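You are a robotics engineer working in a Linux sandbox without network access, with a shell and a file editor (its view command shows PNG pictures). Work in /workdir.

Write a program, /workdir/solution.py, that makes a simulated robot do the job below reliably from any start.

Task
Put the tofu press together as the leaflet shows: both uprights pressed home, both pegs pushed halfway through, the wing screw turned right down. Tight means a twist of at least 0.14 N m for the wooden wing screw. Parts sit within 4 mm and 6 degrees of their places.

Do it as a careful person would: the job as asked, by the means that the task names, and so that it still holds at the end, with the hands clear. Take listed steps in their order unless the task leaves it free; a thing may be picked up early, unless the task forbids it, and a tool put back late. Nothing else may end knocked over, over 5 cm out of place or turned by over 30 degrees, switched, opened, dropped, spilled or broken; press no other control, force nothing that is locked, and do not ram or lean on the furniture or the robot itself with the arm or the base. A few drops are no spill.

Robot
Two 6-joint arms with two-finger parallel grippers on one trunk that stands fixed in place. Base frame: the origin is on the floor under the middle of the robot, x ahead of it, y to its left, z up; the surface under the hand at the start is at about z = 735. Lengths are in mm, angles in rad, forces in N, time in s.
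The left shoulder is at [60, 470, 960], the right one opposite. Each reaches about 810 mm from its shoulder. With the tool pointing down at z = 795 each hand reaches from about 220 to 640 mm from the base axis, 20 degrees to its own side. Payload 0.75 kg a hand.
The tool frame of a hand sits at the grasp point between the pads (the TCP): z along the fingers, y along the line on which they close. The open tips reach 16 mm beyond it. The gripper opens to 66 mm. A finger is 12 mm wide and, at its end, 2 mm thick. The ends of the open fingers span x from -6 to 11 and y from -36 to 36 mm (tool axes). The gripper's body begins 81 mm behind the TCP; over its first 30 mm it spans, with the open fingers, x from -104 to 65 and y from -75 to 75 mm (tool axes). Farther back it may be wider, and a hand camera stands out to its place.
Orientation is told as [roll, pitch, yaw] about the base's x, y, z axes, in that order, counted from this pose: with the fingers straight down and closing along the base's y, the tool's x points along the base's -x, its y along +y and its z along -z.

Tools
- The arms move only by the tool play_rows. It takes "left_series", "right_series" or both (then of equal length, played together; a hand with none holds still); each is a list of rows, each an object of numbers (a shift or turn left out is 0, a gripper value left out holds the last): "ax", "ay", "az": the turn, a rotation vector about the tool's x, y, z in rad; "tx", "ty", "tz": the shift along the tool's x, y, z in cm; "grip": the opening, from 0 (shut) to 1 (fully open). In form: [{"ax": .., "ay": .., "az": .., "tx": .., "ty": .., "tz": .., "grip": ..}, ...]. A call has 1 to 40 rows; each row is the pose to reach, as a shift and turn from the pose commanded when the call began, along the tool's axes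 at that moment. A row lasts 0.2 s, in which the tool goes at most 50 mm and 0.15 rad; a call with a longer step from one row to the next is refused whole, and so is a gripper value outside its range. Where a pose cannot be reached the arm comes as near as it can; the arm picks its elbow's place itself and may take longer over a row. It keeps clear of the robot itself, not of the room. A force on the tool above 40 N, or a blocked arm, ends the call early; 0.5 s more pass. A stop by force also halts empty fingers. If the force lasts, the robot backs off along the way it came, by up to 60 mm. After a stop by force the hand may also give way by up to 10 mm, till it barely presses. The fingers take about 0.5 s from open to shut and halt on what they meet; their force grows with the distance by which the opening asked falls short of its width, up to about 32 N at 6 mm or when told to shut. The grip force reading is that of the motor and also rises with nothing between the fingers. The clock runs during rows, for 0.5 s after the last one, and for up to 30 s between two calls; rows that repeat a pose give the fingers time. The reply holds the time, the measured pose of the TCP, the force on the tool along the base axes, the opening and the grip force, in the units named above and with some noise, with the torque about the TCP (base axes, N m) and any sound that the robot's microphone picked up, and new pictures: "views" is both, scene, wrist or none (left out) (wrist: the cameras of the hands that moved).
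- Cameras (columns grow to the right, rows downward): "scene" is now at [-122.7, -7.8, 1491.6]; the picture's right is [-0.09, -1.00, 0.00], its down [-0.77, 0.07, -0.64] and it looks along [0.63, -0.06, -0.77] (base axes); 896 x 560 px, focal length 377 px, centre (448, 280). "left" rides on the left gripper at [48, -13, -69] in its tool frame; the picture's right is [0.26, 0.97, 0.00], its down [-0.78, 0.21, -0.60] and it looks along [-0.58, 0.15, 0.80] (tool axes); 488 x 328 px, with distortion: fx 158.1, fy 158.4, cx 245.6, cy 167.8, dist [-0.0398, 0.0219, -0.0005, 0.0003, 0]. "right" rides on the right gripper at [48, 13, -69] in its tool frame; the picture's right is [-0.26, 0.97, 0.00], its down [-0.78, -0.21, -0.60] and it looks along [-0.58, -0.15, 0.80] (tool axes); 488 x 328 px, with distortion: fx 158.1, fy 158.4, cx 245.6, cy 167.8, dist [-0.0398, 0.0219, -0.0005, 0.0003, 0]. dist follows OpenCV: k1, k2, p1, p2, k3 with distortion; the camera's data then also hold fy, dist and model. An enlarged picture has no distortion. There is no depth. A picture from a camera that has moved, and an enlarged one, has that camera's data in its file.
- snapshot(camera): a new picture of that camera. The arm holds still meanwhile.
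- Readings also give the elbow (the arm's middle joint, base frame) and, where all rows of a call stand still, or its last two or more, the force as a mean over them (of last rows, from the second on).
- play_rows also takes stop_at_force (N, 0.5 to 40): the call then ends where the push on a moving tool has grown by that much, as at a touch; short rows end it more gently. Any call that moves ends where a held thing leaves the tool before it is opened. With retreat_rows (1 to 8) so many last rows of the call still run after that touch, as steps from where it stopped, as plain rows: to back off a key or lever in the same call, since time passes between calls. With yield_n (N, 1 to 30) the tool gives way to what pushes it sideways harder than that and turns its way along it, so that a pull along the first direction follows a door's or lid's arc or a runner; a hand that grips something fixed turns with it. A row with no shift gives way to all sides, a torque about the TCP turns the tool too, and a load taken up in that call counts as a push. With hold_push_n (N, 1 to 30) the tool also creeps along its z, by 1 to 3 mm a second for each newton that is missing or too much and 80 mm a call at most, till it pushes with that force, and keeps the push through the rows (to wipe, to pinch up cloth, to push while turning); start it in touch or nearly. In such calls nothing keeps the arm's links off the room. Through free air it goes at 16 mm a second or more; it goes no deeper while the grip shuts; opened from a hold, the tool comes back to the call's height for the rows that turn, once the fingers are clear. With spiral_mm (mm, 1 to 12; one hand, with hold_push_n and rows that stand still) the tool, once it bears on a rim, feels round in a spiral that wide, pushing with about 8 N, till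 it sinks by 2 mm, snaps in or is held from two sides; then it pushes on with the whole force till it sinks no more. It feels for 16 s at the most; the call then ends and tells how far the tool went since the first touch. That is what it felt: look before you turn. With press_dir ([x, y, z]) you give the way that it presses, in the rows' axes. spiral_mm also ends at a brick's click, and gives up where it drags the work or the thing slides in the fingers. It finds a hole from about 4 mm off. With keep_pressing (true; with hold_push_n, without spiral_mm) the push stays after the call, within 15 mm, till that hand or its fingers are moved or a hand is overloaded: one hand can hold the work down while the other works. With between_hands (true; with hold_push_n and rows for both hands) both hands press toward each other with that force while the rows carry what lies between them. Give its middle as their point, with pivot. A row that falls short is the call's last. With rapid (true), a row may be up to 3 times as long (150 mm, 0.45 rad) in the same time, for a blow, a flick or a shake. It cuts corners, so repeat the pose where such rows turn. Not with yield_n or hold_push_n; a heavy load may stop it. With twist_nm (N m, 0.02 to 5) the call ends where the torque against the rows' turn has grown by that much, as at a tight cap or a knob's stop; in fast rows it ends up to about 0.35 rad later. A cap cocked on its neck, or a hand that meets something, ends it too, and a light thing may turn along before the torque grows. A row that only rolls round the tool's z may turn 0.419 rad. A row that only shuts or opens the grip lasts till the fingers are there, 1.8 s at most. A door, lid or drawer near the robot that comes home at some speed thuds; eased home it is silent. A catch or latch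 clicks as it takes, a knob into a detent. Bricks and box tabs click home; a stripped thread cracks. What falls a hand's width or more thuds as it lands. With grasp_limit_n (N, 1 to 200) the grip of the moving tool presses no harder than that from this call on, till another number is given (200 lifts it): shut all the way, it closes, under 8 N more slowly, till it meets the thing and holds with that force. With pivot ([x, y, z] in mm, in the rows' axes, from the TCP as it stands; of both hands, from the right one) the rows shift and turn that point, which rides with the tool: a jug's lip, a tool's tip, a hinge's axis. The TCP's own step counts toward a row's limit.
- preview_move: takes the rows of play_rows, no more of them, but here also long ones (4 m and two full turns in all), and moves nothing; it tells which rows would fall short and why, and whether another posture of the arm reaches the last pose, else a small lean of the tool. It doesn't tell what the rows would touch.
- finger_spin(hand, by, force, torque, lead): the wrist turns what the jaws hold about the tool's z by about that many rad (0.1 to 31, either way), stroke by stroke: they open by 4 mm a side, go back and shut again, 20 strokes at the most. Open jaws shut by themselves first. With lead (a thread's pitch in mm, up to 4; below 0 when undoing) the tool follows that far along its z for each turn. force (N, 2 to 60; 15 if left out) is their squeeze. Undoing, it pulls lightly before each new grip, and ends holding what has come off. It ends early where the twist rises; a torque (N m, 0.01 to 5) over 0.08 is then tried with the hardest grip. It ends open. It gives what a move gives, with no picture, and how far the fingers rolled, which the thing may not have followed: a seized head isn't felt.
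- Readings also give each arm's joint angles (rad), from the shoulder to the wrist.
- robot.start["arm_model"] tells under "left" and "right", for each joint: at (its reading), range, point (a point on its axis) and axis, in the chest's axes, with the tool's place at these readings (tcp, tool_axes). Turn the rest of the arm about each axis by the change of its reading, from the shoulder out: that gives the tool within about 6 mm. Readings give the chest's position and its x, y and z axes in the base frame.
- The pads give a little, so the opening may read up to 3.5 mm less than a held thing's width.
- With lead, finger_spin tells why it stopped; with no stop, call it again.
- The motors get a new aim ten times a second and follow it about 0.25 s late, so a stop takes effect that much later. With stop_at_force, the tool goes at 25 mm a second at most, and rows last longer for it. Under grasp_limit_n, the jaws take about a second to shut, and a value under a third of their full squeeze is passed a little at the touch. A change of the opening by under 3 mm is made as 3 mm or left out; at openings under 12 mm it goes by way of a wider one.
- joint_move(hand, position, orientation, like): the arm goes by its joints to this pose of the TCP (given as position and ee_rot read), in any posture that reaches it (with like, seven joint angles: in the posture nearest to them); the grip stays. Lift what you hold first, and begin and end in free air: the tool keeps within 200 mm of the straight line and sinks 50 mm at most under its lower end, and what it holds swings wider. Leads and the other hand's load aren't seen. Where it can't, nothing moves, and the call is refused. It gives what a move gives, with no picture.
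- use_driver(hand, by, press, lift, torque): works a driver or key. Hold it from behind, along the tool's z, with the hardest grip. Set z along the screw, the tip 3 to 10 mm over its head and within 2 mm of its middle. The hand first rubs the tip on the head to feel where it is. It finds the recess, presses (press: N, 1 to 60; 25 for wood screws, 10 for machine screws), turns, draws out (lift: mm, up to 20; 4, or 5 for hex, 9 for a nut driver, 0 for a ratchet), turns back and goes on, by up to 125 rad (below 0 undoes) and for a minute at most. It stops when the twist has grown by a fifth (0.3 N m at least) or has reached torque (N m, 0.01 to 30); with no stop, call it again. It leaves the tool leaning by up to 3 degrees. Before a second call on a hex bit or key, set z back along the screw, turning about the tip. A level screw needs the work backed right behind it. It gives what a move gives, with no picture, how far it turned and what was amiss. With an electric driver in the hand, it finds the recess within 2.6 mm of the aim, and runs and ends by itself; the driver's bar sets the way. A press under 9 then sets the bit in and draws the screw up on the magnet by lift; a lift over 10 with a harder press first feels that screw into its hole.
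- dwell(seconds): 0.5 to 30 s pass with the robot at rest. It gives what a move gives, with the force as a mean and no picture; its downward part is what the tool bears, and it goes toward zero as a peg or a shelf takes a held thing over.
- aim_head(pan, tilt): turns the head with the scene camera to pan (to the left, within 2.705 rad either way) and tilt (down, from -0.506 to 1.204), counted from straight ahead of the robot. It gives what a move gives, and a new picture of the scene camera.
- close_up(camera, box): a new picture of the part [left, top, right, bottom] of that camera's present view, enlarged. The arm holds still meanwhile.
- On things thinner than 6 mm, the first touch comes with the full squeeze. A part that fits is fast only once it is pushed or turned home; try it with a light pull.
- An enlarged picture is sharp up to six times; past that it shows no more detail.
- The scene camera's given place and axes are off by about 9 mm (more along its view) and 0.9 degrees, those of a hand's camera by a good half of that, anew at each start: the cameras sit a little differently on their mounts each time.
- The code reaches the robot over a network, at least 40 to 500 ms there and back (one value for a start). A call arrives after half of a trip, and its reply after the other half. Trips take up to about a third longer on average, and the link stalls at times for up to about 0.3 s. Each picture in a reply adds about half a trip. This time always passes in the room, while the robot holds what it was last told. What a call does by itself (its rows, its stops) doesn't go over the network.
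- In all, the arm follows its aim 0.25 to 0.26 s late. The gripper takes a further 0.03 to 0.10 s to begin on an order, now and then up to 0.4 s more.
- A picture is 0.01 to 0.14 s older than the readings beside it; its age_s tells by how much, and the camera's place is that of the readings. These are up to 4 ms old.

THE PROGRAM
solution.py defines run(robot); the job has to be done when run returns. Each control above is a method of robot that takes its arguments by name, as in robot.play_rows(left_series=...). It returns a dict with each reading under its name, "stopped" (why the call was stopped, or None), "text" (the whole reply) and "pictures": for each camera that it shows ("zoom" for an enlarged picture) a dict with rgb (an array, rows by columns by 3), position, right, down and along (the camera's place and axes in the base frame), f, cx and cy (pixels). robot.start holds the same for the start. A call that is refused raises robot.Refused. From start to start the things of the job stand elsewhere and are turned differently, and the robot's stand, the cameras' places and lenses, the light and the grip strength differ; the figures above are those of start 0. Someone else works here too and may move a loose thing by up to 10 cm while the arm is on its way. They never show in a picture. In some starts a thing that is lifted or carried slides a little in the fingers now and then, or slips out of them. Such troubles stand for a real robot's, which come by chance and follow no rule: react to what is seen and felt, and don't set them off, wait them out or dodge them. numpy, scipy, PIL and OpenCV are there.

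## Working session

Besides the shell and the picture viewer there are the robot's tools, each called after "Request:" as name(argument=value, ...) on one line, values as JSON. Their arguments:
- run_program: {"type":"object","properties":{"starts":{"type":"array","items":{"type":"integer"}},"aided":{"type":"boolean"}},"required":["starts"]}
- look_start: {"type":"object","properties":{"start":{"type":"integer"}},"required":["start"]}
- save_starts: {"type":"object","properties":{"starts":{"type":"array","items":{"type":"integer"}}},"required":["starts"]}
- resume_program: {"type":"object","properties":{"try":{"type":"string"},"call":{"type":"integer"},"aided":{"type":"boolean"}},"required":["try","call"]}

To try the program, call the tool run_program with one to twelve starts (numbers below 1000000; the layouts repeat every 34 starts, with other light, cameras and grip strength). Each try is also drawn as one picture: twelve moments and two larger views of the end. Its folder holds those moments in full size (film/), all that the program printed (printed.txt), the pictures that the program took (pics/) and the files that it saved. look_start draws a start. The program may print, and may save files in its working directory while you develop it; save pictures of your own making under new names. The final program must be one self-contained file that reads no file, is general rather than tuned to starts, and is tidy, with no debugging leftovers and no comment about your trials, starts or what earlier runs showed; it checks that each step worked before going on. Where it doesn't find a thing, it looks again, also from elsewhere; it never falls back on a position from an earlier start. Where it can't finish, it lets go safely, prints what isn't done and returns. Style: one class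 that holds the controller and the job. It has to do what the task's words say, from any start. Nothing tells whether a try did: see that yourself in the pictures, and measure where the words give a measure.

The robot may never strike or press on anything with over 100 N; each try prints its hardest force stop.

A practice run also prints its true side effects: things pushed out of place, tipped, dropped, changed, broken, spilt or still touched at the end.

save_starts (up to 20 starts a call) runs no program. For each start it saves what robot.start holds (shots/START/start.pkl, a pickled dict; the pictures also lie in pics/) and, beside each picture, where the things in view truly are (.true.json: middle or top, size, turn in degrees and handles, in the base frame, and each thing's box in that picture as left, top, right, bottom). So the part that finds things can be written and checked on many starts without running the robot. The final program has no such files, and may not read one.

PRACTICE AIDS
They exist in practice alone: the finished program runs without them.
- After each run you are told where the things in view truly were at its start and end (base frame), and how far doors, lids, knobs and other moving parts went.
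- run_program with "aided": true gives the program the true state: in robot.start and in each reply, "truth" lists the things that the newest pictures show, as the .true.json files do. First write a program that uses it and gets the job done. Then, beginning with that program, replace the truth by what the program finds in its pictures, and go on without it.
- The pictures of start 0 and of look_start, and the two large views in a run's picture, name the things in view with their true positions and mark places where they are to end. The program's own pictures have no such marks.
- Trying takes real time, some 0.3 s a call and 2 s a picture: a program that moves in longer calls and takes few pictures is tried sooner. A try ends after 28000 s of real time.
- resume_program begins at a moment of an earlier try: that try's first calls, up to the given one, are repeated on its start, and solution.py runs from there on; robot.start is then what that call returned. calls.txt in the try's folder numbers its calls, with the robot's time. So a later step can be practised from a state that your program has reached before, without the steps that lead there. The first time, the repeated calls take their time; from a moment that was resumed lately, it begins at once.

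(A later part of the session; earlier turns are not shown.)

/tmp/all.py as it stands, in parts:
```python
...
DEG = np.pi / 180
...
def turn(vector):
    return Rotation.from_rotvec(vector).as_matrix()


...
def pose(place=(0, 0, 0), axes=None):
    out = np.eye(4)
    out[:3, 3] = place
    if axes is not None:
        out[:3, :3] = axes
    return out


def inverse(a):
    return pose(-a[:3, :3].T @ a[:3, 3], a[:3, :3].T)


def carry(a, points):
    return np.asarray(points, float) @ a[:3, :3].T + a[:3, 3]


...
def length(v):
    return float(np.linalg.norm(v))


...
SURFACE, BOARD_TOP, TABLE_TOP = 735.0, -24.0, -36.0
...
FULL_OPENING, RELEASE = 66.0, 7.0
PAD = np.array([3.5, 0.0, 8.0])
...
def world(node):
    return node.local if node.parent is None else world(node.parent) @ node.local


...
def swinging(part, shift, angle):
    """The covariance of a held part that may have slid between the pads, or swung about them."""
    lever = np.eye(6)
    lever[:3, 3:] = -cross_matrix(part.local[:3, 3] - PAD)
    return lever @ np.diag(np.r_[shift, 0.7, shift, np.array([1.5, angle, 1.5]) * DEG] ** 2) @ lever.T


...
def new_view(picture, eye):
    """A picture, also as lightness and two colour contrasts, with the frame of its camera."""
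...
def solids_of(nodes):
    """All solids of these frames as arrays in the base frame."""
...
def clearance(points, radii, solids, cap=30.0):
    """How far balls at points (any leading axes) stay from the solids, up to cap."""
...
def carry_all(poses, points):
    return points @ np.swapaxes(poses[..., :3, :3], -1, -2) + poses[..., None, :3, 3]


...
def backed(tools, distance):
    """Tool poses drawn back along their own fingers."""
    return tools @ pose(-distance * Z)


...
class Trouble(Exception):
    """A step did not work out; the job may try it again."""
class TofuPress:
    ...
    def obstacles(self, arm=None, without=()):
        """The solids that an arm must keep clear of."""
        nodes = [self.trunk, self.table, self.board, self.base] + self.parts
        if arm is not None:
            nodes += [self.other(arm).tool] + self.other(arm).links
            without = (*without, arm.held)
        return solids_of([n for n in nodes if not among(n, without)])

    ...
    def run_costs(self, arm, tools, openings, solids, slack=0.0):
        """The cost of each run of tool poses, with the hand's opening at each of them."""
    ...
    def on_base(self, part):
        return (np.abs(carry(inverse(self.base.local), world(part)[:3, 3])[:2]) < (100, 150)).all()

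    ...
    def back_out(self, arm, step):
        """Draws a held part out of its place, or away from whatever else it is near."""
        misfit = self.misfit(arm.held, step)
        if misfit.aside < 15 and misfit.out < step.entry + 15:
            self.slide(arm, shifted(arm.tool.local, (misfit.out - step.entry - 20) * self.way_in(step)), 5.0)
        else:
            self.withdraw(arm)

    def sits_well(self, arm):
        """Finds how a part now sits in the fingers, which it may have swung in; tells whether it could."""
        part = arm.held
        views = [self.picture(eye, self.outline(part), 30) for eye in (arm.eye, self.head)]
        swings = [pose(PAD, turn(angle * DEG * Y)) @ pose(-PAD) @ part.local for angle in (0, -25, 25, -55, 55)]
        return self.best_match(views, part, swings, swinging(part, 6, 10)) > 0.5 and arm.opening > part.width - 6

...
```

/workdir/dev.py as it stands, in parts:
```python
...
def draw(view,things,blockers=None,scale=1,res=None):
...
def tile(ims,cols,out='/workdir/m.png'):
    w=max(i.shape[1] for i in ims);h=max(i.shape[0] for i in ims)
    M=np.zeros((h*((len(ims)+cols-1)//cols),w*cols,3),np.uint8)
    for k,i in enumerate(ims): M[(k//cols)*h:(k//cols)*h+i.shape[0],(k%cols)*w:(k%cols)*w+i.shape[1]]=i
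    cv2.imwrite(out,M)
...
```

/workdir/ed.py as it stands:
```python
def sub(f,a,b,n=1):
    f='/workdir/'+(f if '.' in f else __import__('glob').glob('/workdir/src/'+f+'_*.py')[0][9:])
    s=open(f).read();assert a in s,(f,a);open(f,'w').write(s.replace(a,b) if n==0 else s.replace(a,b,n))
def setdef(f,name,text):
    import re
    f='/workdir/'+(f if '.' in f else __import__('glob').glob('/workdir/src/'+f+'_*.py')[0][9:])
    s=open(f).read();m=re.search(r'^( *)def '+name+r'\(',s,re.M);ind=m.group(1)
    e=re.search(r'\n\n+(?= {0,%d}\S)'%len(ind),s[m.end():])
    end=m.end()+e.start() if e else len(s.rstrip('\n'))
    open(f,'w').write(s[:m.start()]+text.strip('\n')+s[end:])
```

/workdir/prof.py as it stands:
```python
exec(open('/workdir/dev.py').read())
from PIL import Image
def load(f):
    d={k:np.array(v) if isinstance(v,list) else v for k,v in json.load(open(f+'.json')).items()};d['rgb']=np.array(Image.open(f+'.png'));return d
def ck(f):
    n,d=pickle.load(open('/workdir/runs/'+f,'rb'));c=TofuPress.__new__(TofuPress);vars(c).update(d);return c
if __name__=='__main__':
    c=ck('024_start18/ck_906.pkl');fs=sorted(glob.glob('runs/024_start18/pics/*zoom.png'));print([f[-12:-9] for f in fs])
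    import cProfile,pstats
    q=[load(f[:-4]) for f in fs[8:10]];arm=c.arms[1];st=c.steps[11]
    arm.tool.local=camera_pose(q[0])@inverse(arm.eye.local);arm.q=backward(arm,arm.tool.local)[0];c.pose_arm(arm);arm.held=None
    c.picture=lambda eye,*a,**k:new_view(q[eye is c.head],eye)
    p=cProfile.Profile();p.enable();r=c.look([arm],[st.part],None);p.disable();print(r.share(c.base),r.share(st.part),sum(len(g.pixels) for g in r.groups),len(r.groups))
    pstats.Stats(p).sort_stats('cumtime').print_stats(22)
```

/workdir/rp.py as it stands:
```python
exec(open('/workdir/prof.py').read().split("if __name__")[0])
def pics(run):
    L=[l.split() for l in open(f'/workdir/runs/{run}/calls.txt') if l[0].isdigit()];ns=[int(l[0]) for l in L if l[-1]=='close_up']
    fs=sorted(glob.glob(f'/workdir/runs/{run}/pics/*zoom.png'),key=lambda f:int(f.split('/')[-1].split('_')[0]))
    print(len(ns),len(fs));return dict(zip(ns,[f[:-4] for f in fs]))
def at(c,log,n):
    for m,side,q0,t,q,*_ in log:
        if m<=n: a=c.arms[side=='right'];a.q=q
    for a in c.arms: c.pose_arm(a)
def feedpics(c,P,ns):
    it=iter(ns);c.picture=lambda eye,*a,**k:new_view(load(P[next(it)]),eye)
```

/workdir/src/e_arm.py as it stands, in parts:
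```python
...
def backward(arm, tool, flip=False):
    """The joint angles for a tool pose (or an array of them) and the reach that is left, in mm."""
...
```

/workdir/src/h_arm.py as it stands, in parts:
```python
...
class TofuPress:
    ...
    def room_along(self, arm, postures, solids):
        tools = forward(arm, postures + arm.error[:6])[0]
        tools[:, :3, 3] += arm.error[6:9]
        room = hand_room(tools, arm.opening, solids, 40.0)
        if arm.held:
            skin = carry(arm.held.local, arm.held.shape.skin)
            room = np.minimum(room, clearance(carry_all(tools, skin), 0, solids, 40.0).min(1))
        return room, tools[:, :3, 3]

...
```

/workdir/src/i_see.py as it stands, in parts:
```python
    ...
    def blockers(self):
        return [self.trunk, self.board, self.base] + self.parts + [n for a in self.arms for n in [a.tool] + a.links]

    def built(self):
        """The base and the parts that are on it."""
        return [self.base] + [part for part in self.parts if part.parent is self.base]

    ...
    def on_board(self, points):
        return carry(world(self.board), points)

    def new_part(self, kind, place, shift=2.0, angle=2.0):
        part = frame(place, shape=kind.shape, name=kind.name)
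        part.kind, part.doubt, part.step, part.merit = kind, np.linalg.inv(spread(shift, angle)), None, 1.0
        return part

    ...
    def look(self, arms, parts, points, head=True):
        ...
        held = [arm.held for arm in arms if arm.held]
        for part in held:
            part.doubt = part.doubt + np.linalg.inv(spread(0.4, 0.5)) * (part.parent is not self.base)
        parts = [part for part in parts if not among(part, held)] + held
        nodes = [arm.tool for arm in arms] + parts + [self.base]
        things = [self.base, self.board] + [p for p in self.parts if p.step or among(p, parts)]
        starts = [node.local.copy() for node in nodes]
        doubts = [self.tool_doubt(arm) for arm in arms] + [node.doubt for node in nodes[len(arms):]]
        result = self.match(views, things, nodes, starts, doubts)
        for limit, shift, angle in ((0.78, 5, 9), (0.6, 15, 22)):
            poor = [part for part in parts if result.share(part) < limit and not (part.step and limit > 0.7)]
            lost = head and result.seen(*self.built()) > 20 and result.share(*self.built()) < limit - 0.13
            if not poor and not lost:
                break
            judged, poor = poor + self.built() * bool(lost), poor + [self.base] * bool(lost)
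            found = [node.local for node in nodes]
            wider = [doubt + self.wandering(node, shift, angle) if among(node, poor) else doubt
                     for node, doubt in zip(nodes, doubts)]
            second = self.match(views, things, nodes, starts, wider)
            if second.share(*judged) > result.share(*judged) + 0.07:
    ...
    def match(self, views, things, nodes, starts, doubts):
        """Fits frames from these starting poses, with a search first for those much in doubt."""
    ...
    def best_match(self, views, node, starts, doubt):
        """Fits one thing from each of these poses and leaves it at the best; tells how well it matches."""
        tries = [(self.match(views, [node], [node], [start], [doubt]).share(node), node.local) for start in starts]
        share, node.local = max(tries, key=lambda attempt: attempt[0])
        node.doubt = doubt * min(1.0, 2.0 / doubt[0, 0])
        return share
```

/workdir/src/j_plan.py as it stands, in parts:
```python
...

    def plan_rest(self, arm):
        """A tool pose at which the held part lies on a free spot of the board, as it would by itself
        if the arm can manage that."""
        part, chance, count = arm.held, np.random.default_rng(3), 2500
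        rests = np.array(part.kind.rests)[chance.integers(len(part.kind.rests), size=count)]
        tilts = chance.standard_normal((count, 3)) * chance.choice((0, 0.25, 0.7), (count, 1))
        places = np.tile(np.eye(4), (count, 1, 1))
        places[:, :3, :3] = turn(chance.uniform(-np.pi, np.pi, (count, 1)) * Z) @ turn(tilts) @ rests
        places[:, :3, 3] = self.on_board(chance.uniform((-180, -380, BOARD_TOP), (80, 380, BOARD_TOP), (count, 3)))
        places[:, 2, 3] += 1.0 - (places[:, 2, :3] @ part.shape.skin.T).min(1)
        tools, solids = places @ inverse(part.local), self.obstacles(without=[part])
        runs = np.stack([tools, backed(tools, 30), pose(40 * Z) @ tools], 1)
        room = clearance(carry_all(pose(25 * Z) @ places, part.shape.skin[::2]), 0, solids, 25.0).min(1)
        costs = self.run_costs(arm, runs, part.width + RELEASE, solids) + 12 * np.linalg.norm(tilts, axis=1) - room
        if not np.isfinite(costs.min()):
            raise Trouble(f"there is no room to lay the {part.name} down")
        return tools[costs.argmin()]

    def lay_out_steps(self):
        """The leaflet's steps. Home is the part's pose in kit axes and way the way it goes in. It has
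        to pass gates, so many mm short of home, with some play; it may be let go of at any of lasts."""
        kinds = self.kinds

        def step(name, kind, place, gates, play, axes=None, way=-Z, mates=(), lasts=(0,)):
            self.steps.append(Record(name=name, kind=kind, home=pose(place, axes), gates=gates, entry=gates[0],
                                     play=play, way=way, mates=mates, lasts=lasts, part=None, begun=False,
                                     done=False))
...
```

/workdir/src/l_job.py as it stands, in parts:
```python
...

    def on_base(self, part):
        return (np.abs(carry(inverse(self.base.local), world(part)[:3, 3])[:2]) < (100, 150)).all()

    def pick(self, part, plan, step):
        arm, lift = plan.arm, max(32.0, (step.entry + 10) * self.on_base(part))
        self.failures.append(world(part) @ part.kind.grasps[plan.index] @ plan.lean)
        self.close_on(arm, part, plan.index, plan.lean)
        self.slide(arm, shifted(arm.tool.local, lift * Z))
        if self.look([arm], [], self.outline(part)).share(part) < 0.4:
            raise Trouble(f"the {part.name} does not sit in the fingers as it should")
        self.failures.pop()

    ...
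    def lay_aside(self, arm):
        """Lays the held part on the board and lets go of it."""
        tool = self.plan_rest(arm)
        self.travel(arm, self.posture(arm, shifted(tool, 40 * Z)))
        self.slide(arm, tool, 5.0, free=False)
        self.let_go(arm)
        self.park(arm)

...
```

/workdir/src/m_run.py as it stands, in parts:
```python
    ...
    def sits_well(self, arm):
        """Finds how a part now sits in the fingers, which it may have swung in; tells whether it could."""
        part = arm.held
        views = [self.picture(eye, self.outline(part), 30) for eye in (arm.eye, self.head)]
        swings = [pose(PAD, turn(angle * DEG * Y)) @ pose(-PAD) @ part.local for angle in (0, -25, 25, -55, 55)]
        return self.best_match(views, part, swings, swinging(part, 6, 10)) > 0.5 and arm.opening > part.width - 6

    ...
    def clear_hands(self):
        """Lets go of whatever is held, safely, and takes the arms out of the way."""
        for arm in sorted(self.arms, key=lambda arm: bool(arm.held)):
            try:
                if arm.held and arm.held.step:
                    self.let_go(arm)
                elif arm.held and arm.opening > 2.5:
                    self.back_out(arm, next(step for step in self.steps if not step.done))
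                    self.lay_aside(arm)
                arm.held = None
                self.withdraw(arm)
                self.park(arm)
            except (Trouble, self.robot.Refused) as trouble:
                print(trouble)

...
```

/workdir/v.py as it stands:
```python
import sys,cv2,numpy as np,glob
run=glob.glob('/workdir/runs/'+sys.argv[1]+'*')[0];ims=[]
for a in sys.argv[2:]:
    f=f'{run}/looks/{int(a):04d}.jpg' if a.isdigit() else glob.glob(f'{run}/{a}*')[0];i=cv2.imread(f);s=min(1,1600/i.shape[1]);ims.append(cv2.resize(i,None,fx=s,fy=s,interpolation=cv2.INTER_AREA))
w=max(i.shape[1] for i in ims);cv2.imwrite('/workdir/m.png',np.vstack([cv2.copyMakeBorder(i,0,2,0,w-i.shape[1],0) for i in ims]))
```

```bash
cd /workdir; f(){ grep -v "^  look.*base [0-9.]* 0\.[0-9]/" runs/$1/printed.txt | grep -v "settle\|held \|END\|stroke\|== ck\|  plan\|DONE\|grasp\|meet"; }; for r in 030_start109 030_start132 030_start135; do echo; echo $r; f $r | cut -c1-170 | grep -v "^  feed [0-9]* [^ ]* [^ ]* \([^ ]* \)\{0,4\}F" ; done
```

```text
030_start109
  find 7 beam [ 686.3 -310.9  758.9] [-0.  0.  1.] 0.89
  find 8 plate [ 580.2 -223.9  766.1] [-0.  0.  1.] 0.93
  find 9 upright [421.9 440.9 759.8] [ 0.8 -0.5  0.2] 0.92
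  find 10 upright [380.8 225.5 760. ] [-0.9  0.5 -0. ] 0.91
  find 11 block [ 526.4 -521.6  756.2] [-0. -1. -0.] 0.93
  find 12 wing screw [ 607.3 -363.   762.8] [ 1.  -0.  -0.2] 0.76
  base [602.4  -7.4 771. ] [-1.7 -0.1  0.   1.9  1.4 -2.1] [ 0.8  0.3 -0.5  0.3 -0.4  6.1]
## far long side
## near long side
## left short side
  feed 163 51.3/1.1 44.5/1.0 35.2/0.5 32.4/0.5 32.8/0.2 29.0/1.0 28.9/0.9 28.2/0.4 28.0/0.3 27.3/0.1 25.6/0.7 22.7/1.1 F [-10.8  13.6   2.5]
  feed 173 22.5/0.7 13.9/0.5 8.2/1.1 5.5/0.7 4.3/0.7 4.5/1.1 2.2/0.8 2.0/0.8 1.0/0.7 F [-1.3  3.2  3.5]
## right short side
## plate
  best_match 285 plate 0.95
## block
## left upright
   SOUND 367 heard: snap
## right upright
   SOUND 427 heard: snap
## beam
## left peg
  feed 548 44.8/0.9 35.6/1.7 26.9/1.7 17.5/1.9 8.1/1.8 3.5/1.6 1.8/1.5 -0.4/1.5 F [-3.9  2.5  4. ]
## right peg
  feed 583 55.3/0.6 53.6/1.0 51.5/0.9 49.4/0.9 47.5/1.2 46.6/1.3 45.4/1.0 F [-12.9  -6.1   0.8]
 PUSH right peg: out 29.7 lag 29.7 aside 0.8 askew 1.3
## wing screw
  ahead 24
  ahead 16
  ahead 16
  ahead 16
  ahead 24
  ahead 24
  ahead 8
  ahead 8
  ahead 16
  ahead 16
  ahead 8
## left peg
 PUSH left peg: out 3.7 lag 3.7 aside 0.6 askew 0.7
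## right peg
 PUSH right peg: out -2.5 lag -2.3 aside 0.6 askew 2.6
The tofu press is put together.
base [603.   -7.9 771.3] 1.8 t=1943.6 calls 1017 real=3876

030_start132
  find 7 beam [ 574.3 -320.7  759.4] [-0. -0.  1.] 0.93
  find 8 plate [ 464.  -229.3  766.2] [-0.  0.  1.] 0.95
  find 9 upright [316.1 207.9 759.5] [-1.  0. -0.] 0.91
  find 10 upright [431.6 387.9 759.9] [0. 1. 0.] 0.83
  find 11 block [ 345.6 -536.2  756.3] [ 0.2 -1.  -0. ] 0.95
  find 12 wing screw [ 394.2 -350.   763.9] [-0.8 -0.5 -0.2] 0.70
  base [492.6 -16.6 771. ] [-1.3  0.1 -0.1  0.7  1.7  0.6] [ 0.6 -0.1 -0.1  0.5 -1.1  0.6]
## far long side
  look 38 all 0.76 base 0.47 8.0/6.5 | tool 3.2/0.5 | long side 0.7/0.2 0.81
  look 41 all 0.84 base 0.84 1.3/3.0 | tool 0.6/0.1 | long side 0.6/0.1 0.84
  look 51 all 0.89 base 0.92 7.9/3.5 | tool 2.1/0.6 | long side 5.1/5.4 0.88
## near long side
## left short side
  feed 144 53.0/2.5 42.2/1.9 32.6/1.1 31.7/0.8 30.5/0.3 28.1/0.6 28.2/0.4 27.8/0.8 22.6/0.7 F [-3.2  6.7  2.8]
  feed 152 22.2/0.4 10.6/0.8 3.1/0.5 3.2/0.5 2.8/0.8 2.5/1.1 1.7/1.4 F [ 2.5 -3.8  5.5]
## right short side
  feed 214 53.0/0.6 42.3/1.0 32.8/1.7 32.1/1.6 30.1/1.3 27.6/1.5 24.5/1.4 23.8/1.6 21.3/1.7 F [-7.1 -7.2  1.4]
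  feed 224 22.0/1.9 13.3/2.3 7.8/2.0 7.5/1.6 6.8/1.4 6.1/1.0 5.8/0.9 5.6/0.9 5.4/0.8 F [-4.3 -5.4  6.7]
  best_match 230 short side 0.86
## plate
  feed 265 51.4/0.9 40.7/1.1 30.6/1.0 20.8/0.1 10.5/0.1 3.3/0.1 -0.4/0.7 F [-7.8 -9.2  3.7]
## block
  forget block
  best_match 286 base 0.89
  find 287 block [ 344.8 -537.   756.3] [ 0.2 -1.  -0. ] 0.96
## left upright
   SOUND 370 heard: snap
## right upright
   SOUND 434 heard: snap
## beam
## left peg
## right peg
  feed 569 55.7/1.0 52.7/1.0 49.8/0.7 47.2/0.9 46.5/1.4 45.7/1.9 44.1/0.9 F [5.3 4.4 1.1]
 PUSH right peg: out 27.8 lag 28.0 aside 0.6 askew 1.8
## wing screw
## left peg
 PUSH left peg: out 3.2 lag 3.2 aside 0.7 askew 1.0
## right peg
The tofu press is put together.
base [492.8 -16.2 771.4] 0.9 t=1629.8 calls 868 real=3516

030_start135
  find 7 beam [ 578.8 -364.7  758.7] [-0. -0.  1.] 0.94
  find 8 plate [ 453.3 -259.2  766.4] [-0.  0.  1.] 0.72
  find 9 upright [296.4 304.4 760.4] [ 0.9 -0.5 -0. ] 0.92
  find 10 upright [327.3 204.  817.6] [ 0. -0.  1.] 0.93
  find 11 block [ 409.5 -444.5  774.3] [ 0. -0.  1.] 0.85
  find 12 wing screw [ 312.7 -369.6  763.4] [ 0.5  0.8 -0.2] 0.68
  base [486.6 -31.4 771. ] [ 0.9  0.2 -0.1 -3.  -0.1  0.5] [-0.6 -0.3  0.4  1.2 -0.1 -0.1]
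## far long side
## near long side
## left short side
## right short side
## plate
  feed 249 51.0/0.9 40.5/0.2 29.3/0.3 18.6/0.4 8.0/0.4 2.3/0.6 -0.2/0.7 F [-7.3 -6.8  6.1]
## block
## left upright
   SOUND 340 heard: snap
## right upright
   SOUND 396 heard: snap
## beam
## left peg
  feed 503 45.2/0.6 33.8/1.1 23.9/0.9 13.5/1.2 3.8/0.9 1.7/1.0 1.0/1.2 0.8/1.2 F [-5.2  6.9  3. ]
## right peg
 PUSH right peg: out 28.0 lag 28.0 aside 0.6 askew 0.1
## wing screw
## left peg
## right peg
 PUSH right peg: out -2.2 lag -2.2 aside 0.7 askew 0.1
The tofu press is put together.
base [486.2 -30.5 771.3] -0.4 t=1490.2 calls 829 real=3395
```

```bash
cd /workdir; cat > big.py <<'E'
import re,sys,glob
for r in sys.argv[1:]:
    print(r);prev=''
    for l in open(r+'/printed.txt'):
        if l.startswith('  look'):
            for m in re.finditer(r'\| ([a-z ]+) ([\d.]+)/([\d.]+) ([\d.]+)',l):
                if float(m[2])>2.5 or float(m[3])>4 and m[1]!='wing screw' or float(m[4])<.55 and 'side' not in m[1]: print('   ',l.split()[1],m[0],'<',prev[:40].strip())
        prev=l
E
python3 big.py runs/028_* runs/029_start11* runs/030_*; sed -n 275,290p runs/030_start132/calls.txt; grep -B8 -A3 "STOPPED 282" runs/030_start132/printed.txt
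```

```text
runs/028_start105
    323 | plate 0.0/0.0 0.00 < feed 321 42.6/1.2 28.6/2.0 22.3/1.8 16
    327 | plate 0.0/0.0 0.00 < feed 325 15.3/2.1 3.4/0.8 -0.1/0.4 F [
    331 | block 0.7/0.5 0.51 < held block: out -2.3 lag -1.9 aside 1.5
    331 | plate 0.0/0.0 0.00 < held block: out -2.3 lag -1.9 aside 1.5
runs/028_start109
    257 | plate 30.7/11.7 0.53 < plan plate right cost 9.5 direct True
runs/028_start114
    291 | plate 0.9/0.3 0.39 < held plate: out 17.6 lag 18.3 aside 1.4
    302 | plate 0.2/0.3 0.50 < TAMP plate: out 13.3 lag 25.3 aside 4.4
    315 | plate 2.6/2.3 0.65 < settle 305 x3 False tol 1.0 miss 1.4
    346 | plate 4.4/2.6 0.77 < look 335 all 0.89 base 0.98 0.0/0.0 |
    571 | beam 7.0/7.3 0.89 < grasp 568 right w44.0 gap 44.5 F25.3 t
    574 | beam 9.8/6.5 0.98 < == ck 571 fetched t=887.2 real=1908
    728 | peg 3.3/0.4 0.90 < held right peg: out 0.6 lag 0.7 aside 0
    751 | wing screw 5.4/3.6 0.74 < plan wing screw right cost 5.6 direct
runs/028_start117
    49 | long side 3.9/0.4 0.82 < == ck 46 fetched t=119.3 real=166
    76 | long side 16.9/1.8 0.85 < grasp 73 left w10.0 gap 9.0 F33.0 tilt
    295 | block 2.9/1.2 0.94 < feed 293 40.2/1.8 29.5/2.2 26.4/1.1 25
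    401 | beam 5.2/0.7 0.83 < == ck 398 fetched t=729.5 real=1504
runs/029_start112
    285 | plate 4.6/0.8 0.94 < settle 278 x3 False tol 1.0 miss 2.1
    327 | plate 0.0/0.1 0.25 < feed 325 21.2/0.9 9.6/1.1 0.7/1.4 -1.0
    439 | beam 7.9/9.5 0.98 < grasp 436 right w44.0 gap 44.8 F32.8 t
    442 | beam 2.8/3.5 0.98 < == ck 439 fetched t=738.9 real=1781
    589 | peg 3.0/0.1 0.91 < held right peg: out 0.4 lag 0.4 aside 0
    609 | wing screw 2.8/1.0 0.74 < plan wing screw right cost 3.3 direct
    786 | wing screw 0.3/0.2 0.48 < stroke 784 85 halted False out 1.6 hea
    846 | peg 2.9/1.0 0.89 < ## left peg
runs/029_start114
    323 | upright 3.4/3.6 0.47 < plan upright left cost 2.4 direct True
    327 | upright 13.1/6.4 0.56 < look 323 all 0.69 base 1.00 0.1/0.0 |
    336 | upright 0.3/0.2 0.43 < plan upright left cost 2.3 direct True
    345 | upright 0.2/0.1 0.40 < plan upright left cost 2.4 direct True
    353 | upright 0.3/0.4 0.41 < plan upright left cost 2.5 direct True
    493 | beam 4.7/4.9 0.95 < grasp 490 right w44.0 gap 43.7 F26.4 t
    642 | peg 3.2/1.9 0.88 < held right peg: out -0.2 lag -0.0 aside
    664 | wing screw 3.5/3.2 0.73 < plan wing screw right cost 5.4 direct
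    1097 | wing screw 4.0/13.0 0.74 < stroke 1093 9 halted False out -0.0 he
    1097 | beam 0.1/0.0 0.34 < stroke 1093 9 halted False out -0.0 he
    1124 | peg 4.2/1.9 0.86 < ## right peg
runs/030_start106
    86 | long side 3.1/0.4 0.82 < == ck 83 fetched t=177.6 real=412
    390 | upright 3.4/2.8 0.95 < meet cost 8.1 w32.0 pad [ 0.  0. -6.]
    597 | wing screw 13.2/22.2 0.56 < grasp 594 right w28.0 gap 26.2 F33.2 t
    602 | wing screw 0.7/10.0 0.51 < meet cost 8.7 w15.0 pad [ 0.  0. 27.]
    606 | wing screw 17.3/37.0 0.48 < look 602 all 0.64 base 0.77 0.2/0.0 |
runs/030_start109
    201 | short side 4.5/2.6 0.70 < meet cost 9.2 w10.0 pad [  0.   0. -18
    325 | plate 0.0/0.0 0.00 < feed 323 18.2/0.9 6.5/0.3 3.0/0.3 0.0/
    360 | upright 3.3/0.7 0.95 < feed 358 19.5/0.6 13.8/0.9 9.7/1.0 F [
    446 | beam 2.0/4.9 0.94 < grasp 443 right w44.0 gap 45.8 F31.0 t
    596 | peg 3.1/1.3 0.87 < held right peg: out 26.7 lag 26.7 aside
    631 | wing screw 2.6/1.2 0.83 < grasp 628 right w28.0 gap 26.5 F30.7 t
    918 | wing screw 0.0/0.3 0.52 < stroke 916 8 halted False out 0.8 head
    951 | wing screw 0.1/0.1 0.53 < stroke 949 8 halted False out 0.3 head
    974 | wing screw 0.0/0.8 0.52 < stroke 970 4 halted False out -0.8 hea
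    978 | peg 3.9/0.7 0.92 < ## left peg
runs/030_start132
    51 | long side 5.1/5.4 0.88 < == ck 48 fetched t=109.7 real=265
    348 | upright 17.5/0.5 0.97 < grasp 345 left w32.0 gap 31.2 F25.9 ti
    616 | wing screw 2.8/0.6 0.72 < grasp 613 right w28.0 gap 26.6 F25.8 t
    620 | wing screw 2.6/2.1 0.85 < == ck 616 fetched t=1077.6 real=2524
    850 | peg 4.3/1.0 0.90 < ## left peg
runs/030_start135
    85 | long side 7.2/0.5 0.84 < == ck 82 fetched t=161.0 real=382
    296 | plate 0.1/0.0 0.48 < feed 294 19.5/0.7 9.1/1.2 3.8/0.7 0.9/
    567 | wing screw 3.4/2.7 0.76 < plan wing screw right cost 4.8 direct
275 476.2 s close_up
276 479.3 s play_rows
277 481.0 s play_rows
278 481.2 s close_up
279 481.4 s close_up
280 484.6 s play_rows
281 486.4 s play_rows
282 489.1 s play_rows
283 493.6 s play_rows
284 494.5 s joint_move
285 494.7 s close_up
286 494.9 s close_up
287 497.6 s close_up
288 500.2 s play_rows
289 505.1 s play_rows
290 505.3 s close_up
 DONE plate: out -0.3 lag 0.1 aside 1.7 askew 0.7
== ck 271  t=463.7 real=1119
## block
  plan block right cost 2.4 direct True w44.0 pad [ 0.  0. 15.] tilt 40 (0.7s)
  look 275 all 0.95 base 0.00 0.0/0.0 | tool 1.7/0.2 | block 1.7/1.1 0.97
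  settle 277 x2 False tol 2.0 miss 3.9
  look 279 all 0.95 base 0.00 0.0/0.0 | tool 0.4/0.1 | block 0.1/0.2 0.97
  grasp 281 right w44.0 gap 42.4 F25.8 tilt 40
   STOPPED 282 play_rows stopped in row 9 (right hand): the held thing left the tool; the commanded pose is now the measured one
block: the right arm was stopped: stopped in row 9 (right hand): the held thing left the tool; the commanded pose is now the measured one
== ck 282 trouble t=489.1 real=1142
  forget block
```

```bash
cd /workdir; export OMP_NUM_THREADS=1 OPENBLAS_NUM_THREADS=1; cat > w9.py <<'E'
exec(open('/workdir/rp.py').read())
P=pics('030_start106');c=ck('030_start106/ck_606.pkl');arm=c.arms[1];part=arm.held
ims=[]
for n,ns in ((595,(596,597)),(599,(601,602)),(603,(605,606))):
    at(c,c.log,n)
    views=[new_view(load(P[k]),e) for k,e in zip(ns,(arm.eye,c.head))]
    k=part.kind;i=np.argmin([length(carry(g,PAD)-(0,0,4.3)) for g in k.grasps])
    base=part.local.copy();best=None
    for it in range(2):
        swings=[pose(PAD,turn(a*DEG*Y))@pose(-PAD)@part.local for a in (0,-25,25,-50,50)]
        s=c.best_match(views,part,swings,swinging(part,6,10))
    print(n,s,arm.opening,'pad in part',carry(inverse(part.local),PAD),'tip',carry(inverse(part.local),(3.5,0,16)),'axis in tool',part.local[:3,2],'origin',part.local[:3,3],'down in tool',-arm.tool.local[2,:3])
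    ims+=[draw(v,[part],c.blockers(),400/v.size[1]) for v in views]
tile(ims,2)
E
python3 w9.py; grep -n "finger_gap" -r runs/030_start106/*.txt | head -3
```

```text
246 246
595 0.7268726431280244 16.3 pad in part [-4.28 -2.47 -3.17] tip [0.65 0.07 2.59] axis in tool [0.69 0.02 0.72] origin [ 2.15 -0.28 13.71] down in tool [0.33 0.11 0.94]
599 0.6904276570944698 16.3 pad in part [-14.59  -7.7   -1.93] tip [-8.39 -4.57  2.04] axis in tool [0.87 0.02 0.5 ] origin [-3.01 -0.43 23.27] down in tool [ 0.02 -0.39  0.92]
603 0.6966056080081924 16.3 pad in part [ -5.39  -2.68 -16.61] tip [-4.79 -2.27 -8.64] axis in tool [0.09 0.01 1.  ] origin [-1.    0.22 25.08] down in tool [ 0.02 -0.39  0.92]
```

View /workdir/m.png

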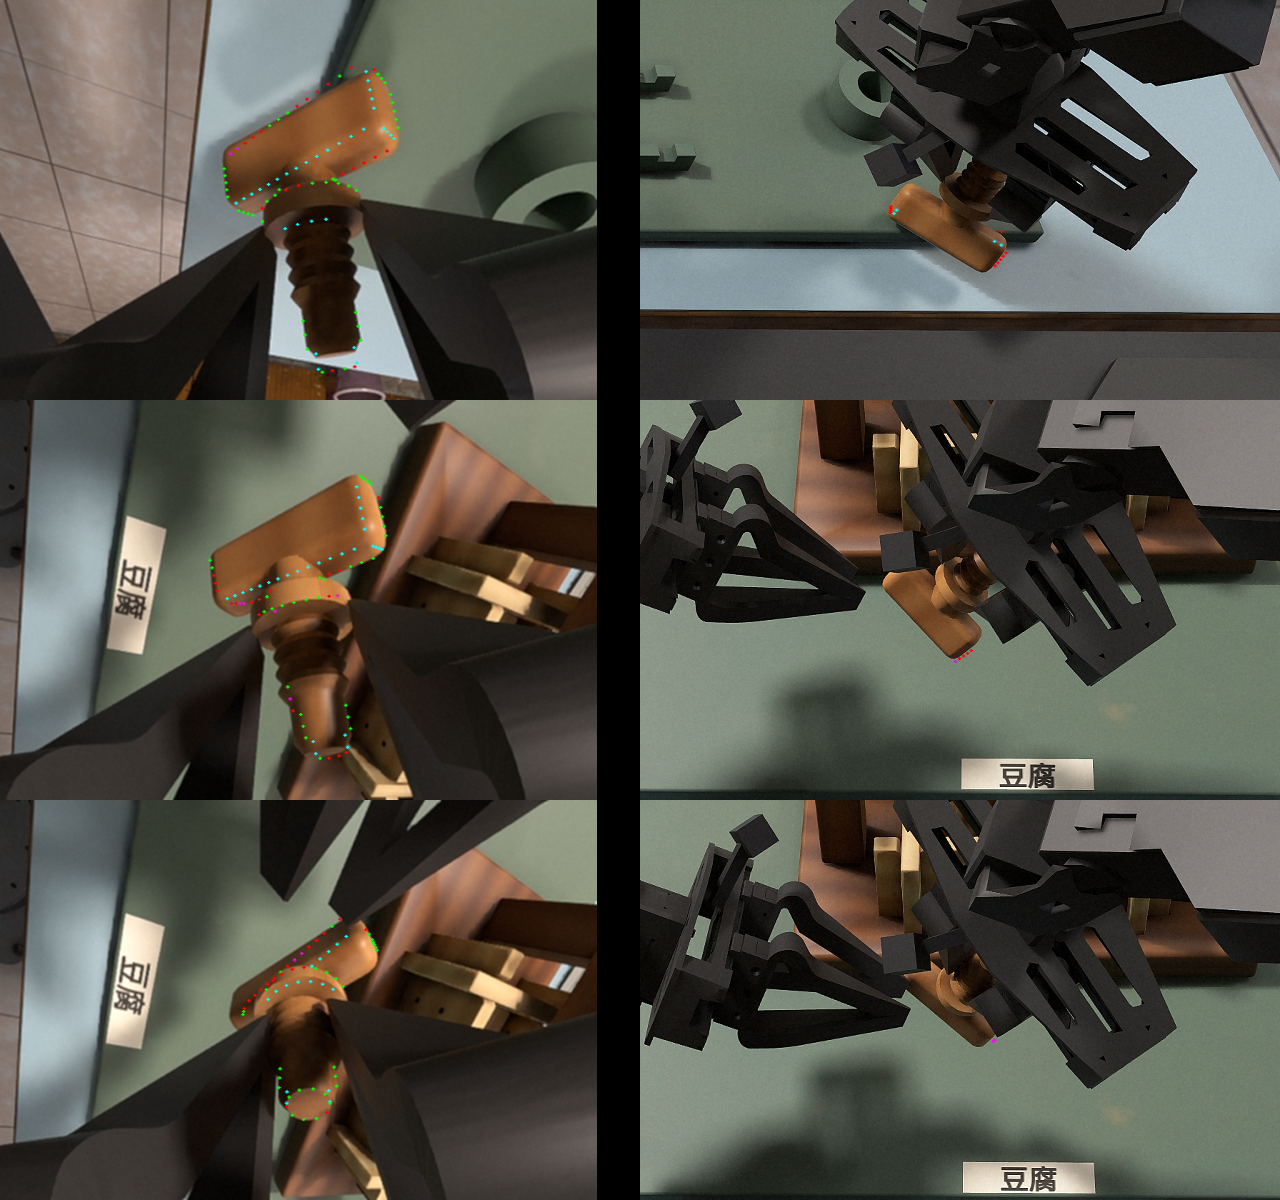

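```bash
cd /workdir; python3 v.py 030_start132 38 41; sed -n 8,22p runs/030_start132/printed.txt | cut -c1-140
```

```text
  look 19 all 0.88 base 0.88 0.0/0.0 | tool 1.1/0.3
  look 21 all 0.90 base 0.89 0.2/0.0 | tool 0.9/0.3
  look 28 all 0.85 base 0.84 0.1/0.0 | tool 15.1/1.6
  look 30 all 0.88 base 0.87 0.0/0.0 | tool 1.8/0.2
  look 32 all 0.89 base 0.89 0.1/0.0 | tool 0.7/0.4
  base [492.6 -16.6 771. ] [-1.3  0.1 -0.1  0.7  1.7  0.6] [ 0.6 -0.1 -0.1  0.5 -1.1  0.6]
== ck 34 prepared t=88.5 real=217
## far long side
  plan long side left cost 3.2 direct True w10.0 pad [ 0. 48. 21.] tilt 50 (0.1s)
  plan long side left cost 3.4 direct True w10.0 pad [ 0. 48. 21.] tilt 50 (0.1s)
  look 38 all 0.76 base 0.47 8.0/6.5 | tool 3.2/0.5 | long side 0.7/0.2 0.81
  look 41 all 0.84 base 0.84 1.3/3.0 | tool 0.6/0.1 | long side 0.6/0.1 0.84
  settle 44 x3 True tol 1.0 miss 0.8
  grasp 45 left w10.0 gap 9.0 F26.1 tilt 50
  look 48 all 0.86 base 0.00 0.0/0.0 | tool 0.4/0.1 | long side 0.6/1.1 0.90
```

View /workdir/m.png

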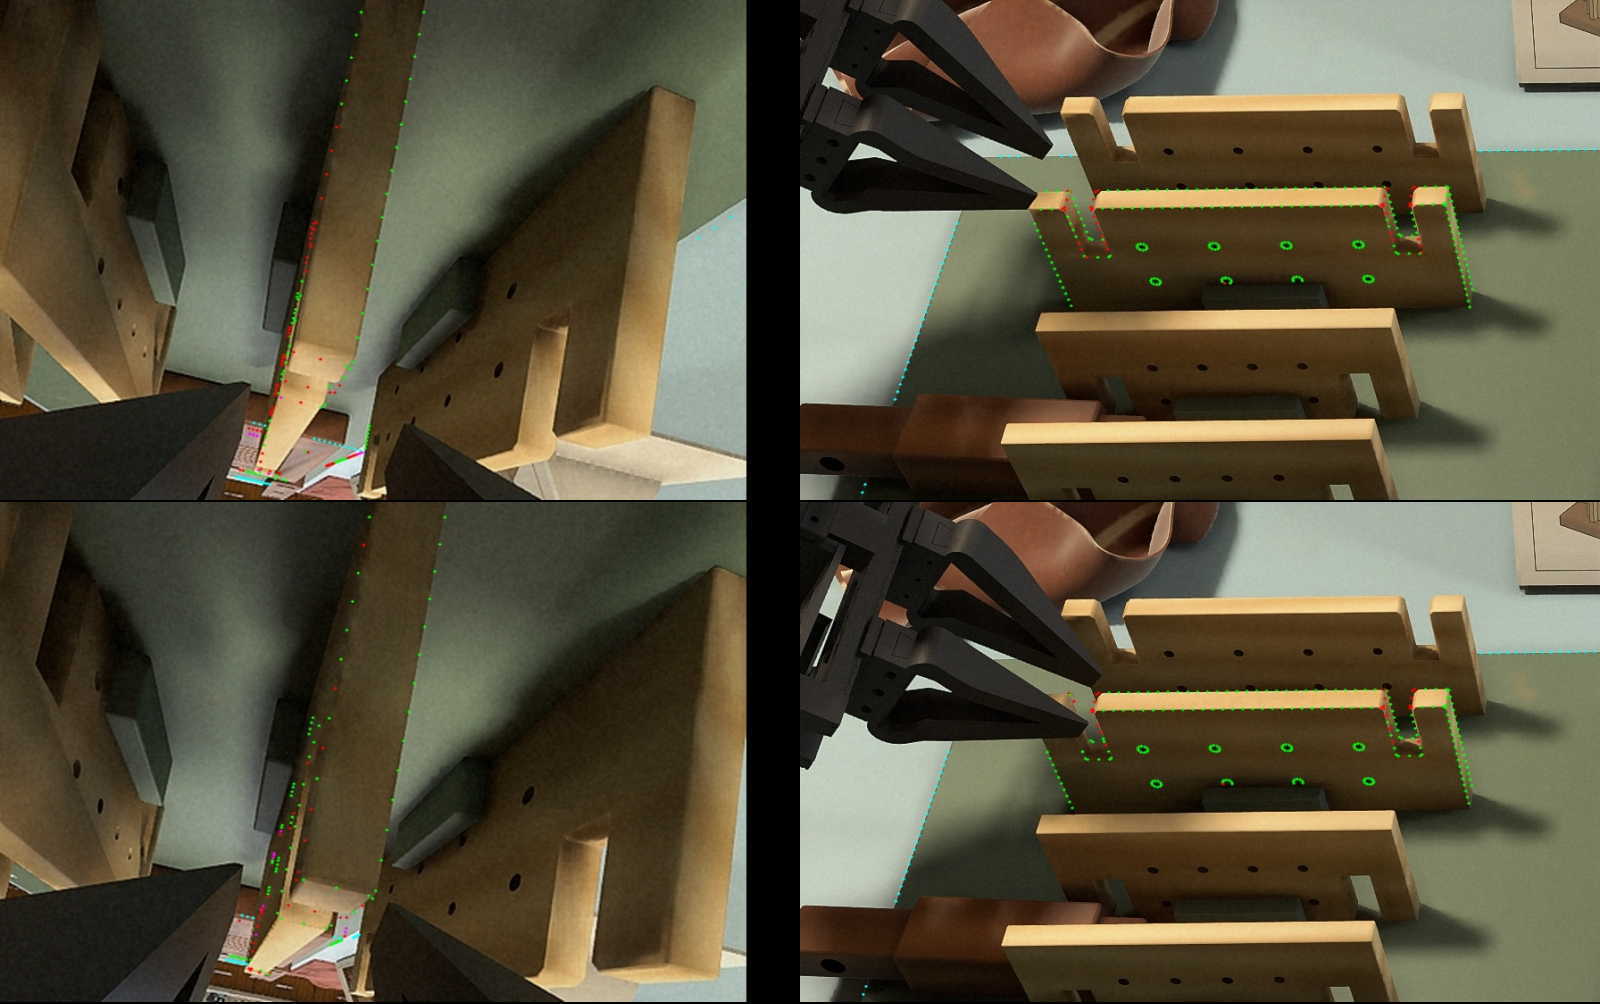

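```bash
cd /workdir; cp -r src /tmp/src_bak3; cat > /tmp/e.py <<'E'
from ed import *
sub('i','''            lost = head and result.seen(*self.built()) > 20 and''','''            lost = at_base and result.seen(*self.built()) > 20 and''')
sub('i','''        result = self.match(views, things, nodes, starts, doubts)
''','''        result, at_base = self.match(views, things, nodes, starts, doubts), head and self.over_base(points).any()
''')
sub('i','''    def new_part(''','''    def over_base(self, points):
        return (np.abs(carry(inverse(self.base.local), points)[..., :2]) < (100, 150)).all(-1)

    def new_part(''')
sub('l','''    def on_base(self, part):
        return (np.abs(carry(inverse(self.base.local), world(part)[:3, 3])[:2]) < (100, 150)).all()
''','''    def on_base(self, part):
        return self.over_base(world(part)[:3, 3])

    def holds_firmly(self, arm):
        """Whether the fingers meet the held part with their pads, and not only with their very tips."""
        pads = np.mgrid[-1:9:3, 0:1, -8:17:2].reshape(3, -1).T.astype(float)
        ends = carry(arm.tool.local, pads + np.multiply.outer((-1, 1), arm.opening / 2 * Y)[:, None])
        gaps = clearance(ends, 0, solids_of([arm.held])).mean(0)
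        return gaps.min() < 2.0 and pads[gaps < gaps.min() + 0.8, 2].min() < 11
''')
sub('l','''.share(part) < 0.4:
            raise Trouble(f"the {part.name} does not sit in the fingers''','''.share(part) < 0.58 or not self.holds_firmly(arm):
            raise Trouble(f"the {part.name} does not sit in the fingers''')
sub('m','''swinging(part, 6, 10)) > 0.5 and arm.opening > part.width - 6''','''swinging(part, 6, 10)) > 0.58 and self.holds_firmly(arm)''')
sub('m','''            if arm.held:
                self.back_out(arm, step)
                if thorough or not self.sits_well(arm):''','''            if arm.held:
                arm.held.width = min(arm.held.width, arm.opening + 2)
                self.back_out(arm, step)
                if not self.sits_well(arm) or thorough:''')
sub('m','''                elif arm.held and arm.opening > 2.5:
''','''                elif arm.held and arm.opening > 2.5:
                    arm.held.width = arm.opening
''')
setdef('j','plan_rest','''
    def plan_rest(self, arm):
        """A tool pose at which the held part lies on a free spot of the board near by, as it would by
        itself if the arm can manage that."""
        part, chance, count = arm.held, np.random.default_rng(3), 4000
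        rests, twins = (np.array(turns)[chance.integers(len(turns), size=count), :3, :3]
                        for turns in (part.kind.rests, part.kind.twins))
        tilts = chance.standard_normal((count, 3)) * chance.choice((0, 0.25, 0.7), (count, 1))
        here = carry(inverse(self.board.local), world(part)[:3, 3])
        spots = here + chance.standard_normal((count, 3)) * chance.choice((30, 80, 200), (count, 1))
        places = np.tile(np.eye(4), (count, 1, 1))
        places[:, :3, :3] = turn(chance.uniform(-np.pi, np.pi, (count, 1)) * Z) @ turn(tilts) @ rests @ twins
        places[:, :3, 3] = self.on_board(np.clip(spots, (-170, -390, BOARD_TOP), (70, 390, BOARD_TOP)))
        places[:, 2, 3] += 1.0 - (places[:, 2, :3] @ part.shape.skin.T).min(1)
        tools, solids = places @ inverse(part.local), self.obstacles(without=[part])
        runs = np.stack([tools, backed(tools, 30), pose(40 * Z) @ tools], 1)
        costs = self.run_costs(arm, runs, part.width + RELEASE, solids) + 12 * np.linalg.norm(tilts, axis=1)
        some = np.nonzero(np.isfinite(costs))[0]
        if not len(some):
            raise Trouble(f"there is no room to lay the {part.name} down")
        around = solids_of([self.board, self.base] + [other for other in self.parts if other is not part])
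        around.half[2 * around.half[:, :2].min(1) > 300] = 0
        room = clearance(carry_all(places[some], part.shape.skin[::2]), 0, around, 25.0).min(1)
        effort = np.abs(backward(arm, tools[some])[0] - arm.q).sum(1)
        return tools[some[np.argmin(costs[some] - 0.5 * room + 20 * (room < 2) + 2 * effort)]]
''')
E
PYTHONPATH=. python3 /tmp/e.py; sed -n 1,30p src/b_shape.py; cat src/e_arm.py
```

```text
# ---------------------------------------------------------------- shapes
# A shape is a list of edge samples, which are matched to pictures, and of solids, which hide
# things and must not be hit. An edge sample is: point on the axis of the rounding, tangent, the
# normals of the two faces, rounding radius, weight, and side (non-zero on a round flank).

def new_shape():
    return Record(edges=[], solids=[])


def add_edge(shape, a, b, first, second, radius=0.0, weight=1.0, step=4.0):
    a, b, first, second = (np.asarray(v, float) for v in (a, b, first, second))
    span = length(b - a)
    trim = min(radius + 0.8, 0.35 * span)
    inset = radius * (first + second) / (1 + first @ second)
    for s in np.linspace(trim, span - trim, max(2, int(span / step) + 1)):
        shape.edges.append(np.r_[a + (b - a) * s / span - inset, unit(b - a), first, second,
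                                 radius, weight, 0])


def add_solid(shape, low, high, axes=np.eye(3), round_=False):
    low, high = np.asarray(low, float), np.asarray(high, float)
    shape.solids.append((pose(axes @ (low + high) / 2, axes), (high - low) / 2, round_))


def add_prism(shape, outline, low, high, radius, axes=np.eye(3), ends=(1, 1), weight=1.0):
    """Edges of an anticlockwise outline in x and y, drawn out along z; ends weights the two faces."""
    outline = np.asarray(outline, float)
    count = len(outline)
    ways = unit(np.roll(outline, -1, 0) - outline)

# ---------------------------------------------------------------- arm geometry

TOOL_DOWN = np.diag([-1.0, 1.0, -1.0])


def read_pose(reply, side):
    axes = Rotation.from_euler("xyz", reply[side + "_ee_rot"]).as_matrix() @ TOOL_DOWN
    return pose(reply[side + "_position"], axes)


def about(axis, angle):
    """Turns about a main axis by an array of angles."""
    c, s = np.cos(angle), np.sin(angle)
    out = np.zeros(np.shape(angle) + (3, 3))
    i, j = (axis + 1) % 3, (axis + 2) % 3
    out[..., axis, axis] = 1
    out[..., i, i], out[..., j, j], out[..., j, i], out[..., i, j] = c, c, s, -s
    return out


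def arm_geometry(model, chest):
    """Link lengths, limits and joint senses of one arm from the robot's own description."""
    used = [0, 1, 3, 4, 5, 6]
    points, at = np.array(model["point"], float)[used], np.array(model["at"])[used]
    sense = float(np.sign(model["axis"][0][2]))
    upper = (about(2, sense * at[0]) @ about(1, at[1])).T @ (points[2] - points[1])
    return Record(shoulder=points[1] + np.round(chest), sense=sense, upper=upper * [1, 0, 1],
                  fore=length(points[4] - points[2]), hand=length(model["tcp"] - points[4]),
                  limits=np.array(model["range"], float)[used])


def forward(arm, q):
    """The tool pose and each joint's axis and point; q may be an array of postures."""
    q = np.asarray(q, float)
    axes, place = np.broadcast_to(np.eye(3), q.shape[:-1] + (3, 3)), arm.shoulder + 0 * q[..., :3]
    links = (0 * Z, arm.upper, arm.fore * Z, 0 * Z, 0 * Z, arm.hand * Z)
    spins, points = [], []
    for j, axis in enumerate((2, 1, 1, 2, 1, 2)):
        sense = arm.sense if axis == 2 else 1.0
        spins.append(sense * axes[..., axis])
        points.append(place)
        axes = axes @ about(axis, sense * q[..., j])
        place = place + axes @ links[j]
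    tool = np.zeros(q.shape[:-1] + (4, 4))
    tool[..., :3, :3], tool[..., :3, 3], tool[..., 3, 3] = axes, place, 1
    return tool, np.stack(spins, -2), np.stack(points, -2)


def jacobian(arm, q):
    tool, spins, points = forward(arm, q)
    return np.c_[np.cross(spins, tool[:3, 3] - points), spins].T


def backward(arm, tool, flip=False):
    """The joint angles for a tool pose (or an array of them) and the reach that is left, in mm."""
    axes = tool[..., :3, :3]
    wrist = tool[..., :3, 3] - arm.hand * axes[..., 2] - arm.shoulder
    upper, lean = length(arm.upper), np.arctan2(arm.upper[0], arm.upper[2])
    far = np.linalg.norm(wrist, axis=-1)
    bend = np.arccos(np.clip((far ** 2 - upper ** 2 - arm.fore ** 2) / (2 * upper * arm.fore), -1, 1))
    waist = np.arctan2(wrist[..., 1], wrist[..., 0])
    lift = (np.arctan2(np.hypot(wrist[..., 0], wrist[..., 1]), wrist[..., 2]) - lean
            - np.arctan2(arm.fore * np.sin(bend), upper + arm.fore * np.cos(bend)))
    m = np.swapaxes(about(2, waist) @ about(1, lift + bend + lean), -1, -2) @ axes
    sign = -1.0 if flip else 1.0
    roll = np.arctan2(sign * m[..., 1, 2], sign * m[..., 0, 2])
    spin = np.arctan2(sign * m[..., 2, 1], -sign * m[..., 2, 0])
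    pitch = sign * np.arccos(np.clip(m[..., 2, 2], -1, 1))
    q = np.stack([arm.sense * waist, lift, bend + lean, arm.sense * roll, pitch, arm.sense * spin], -1)
    return q, upper + arm.fore - far
```

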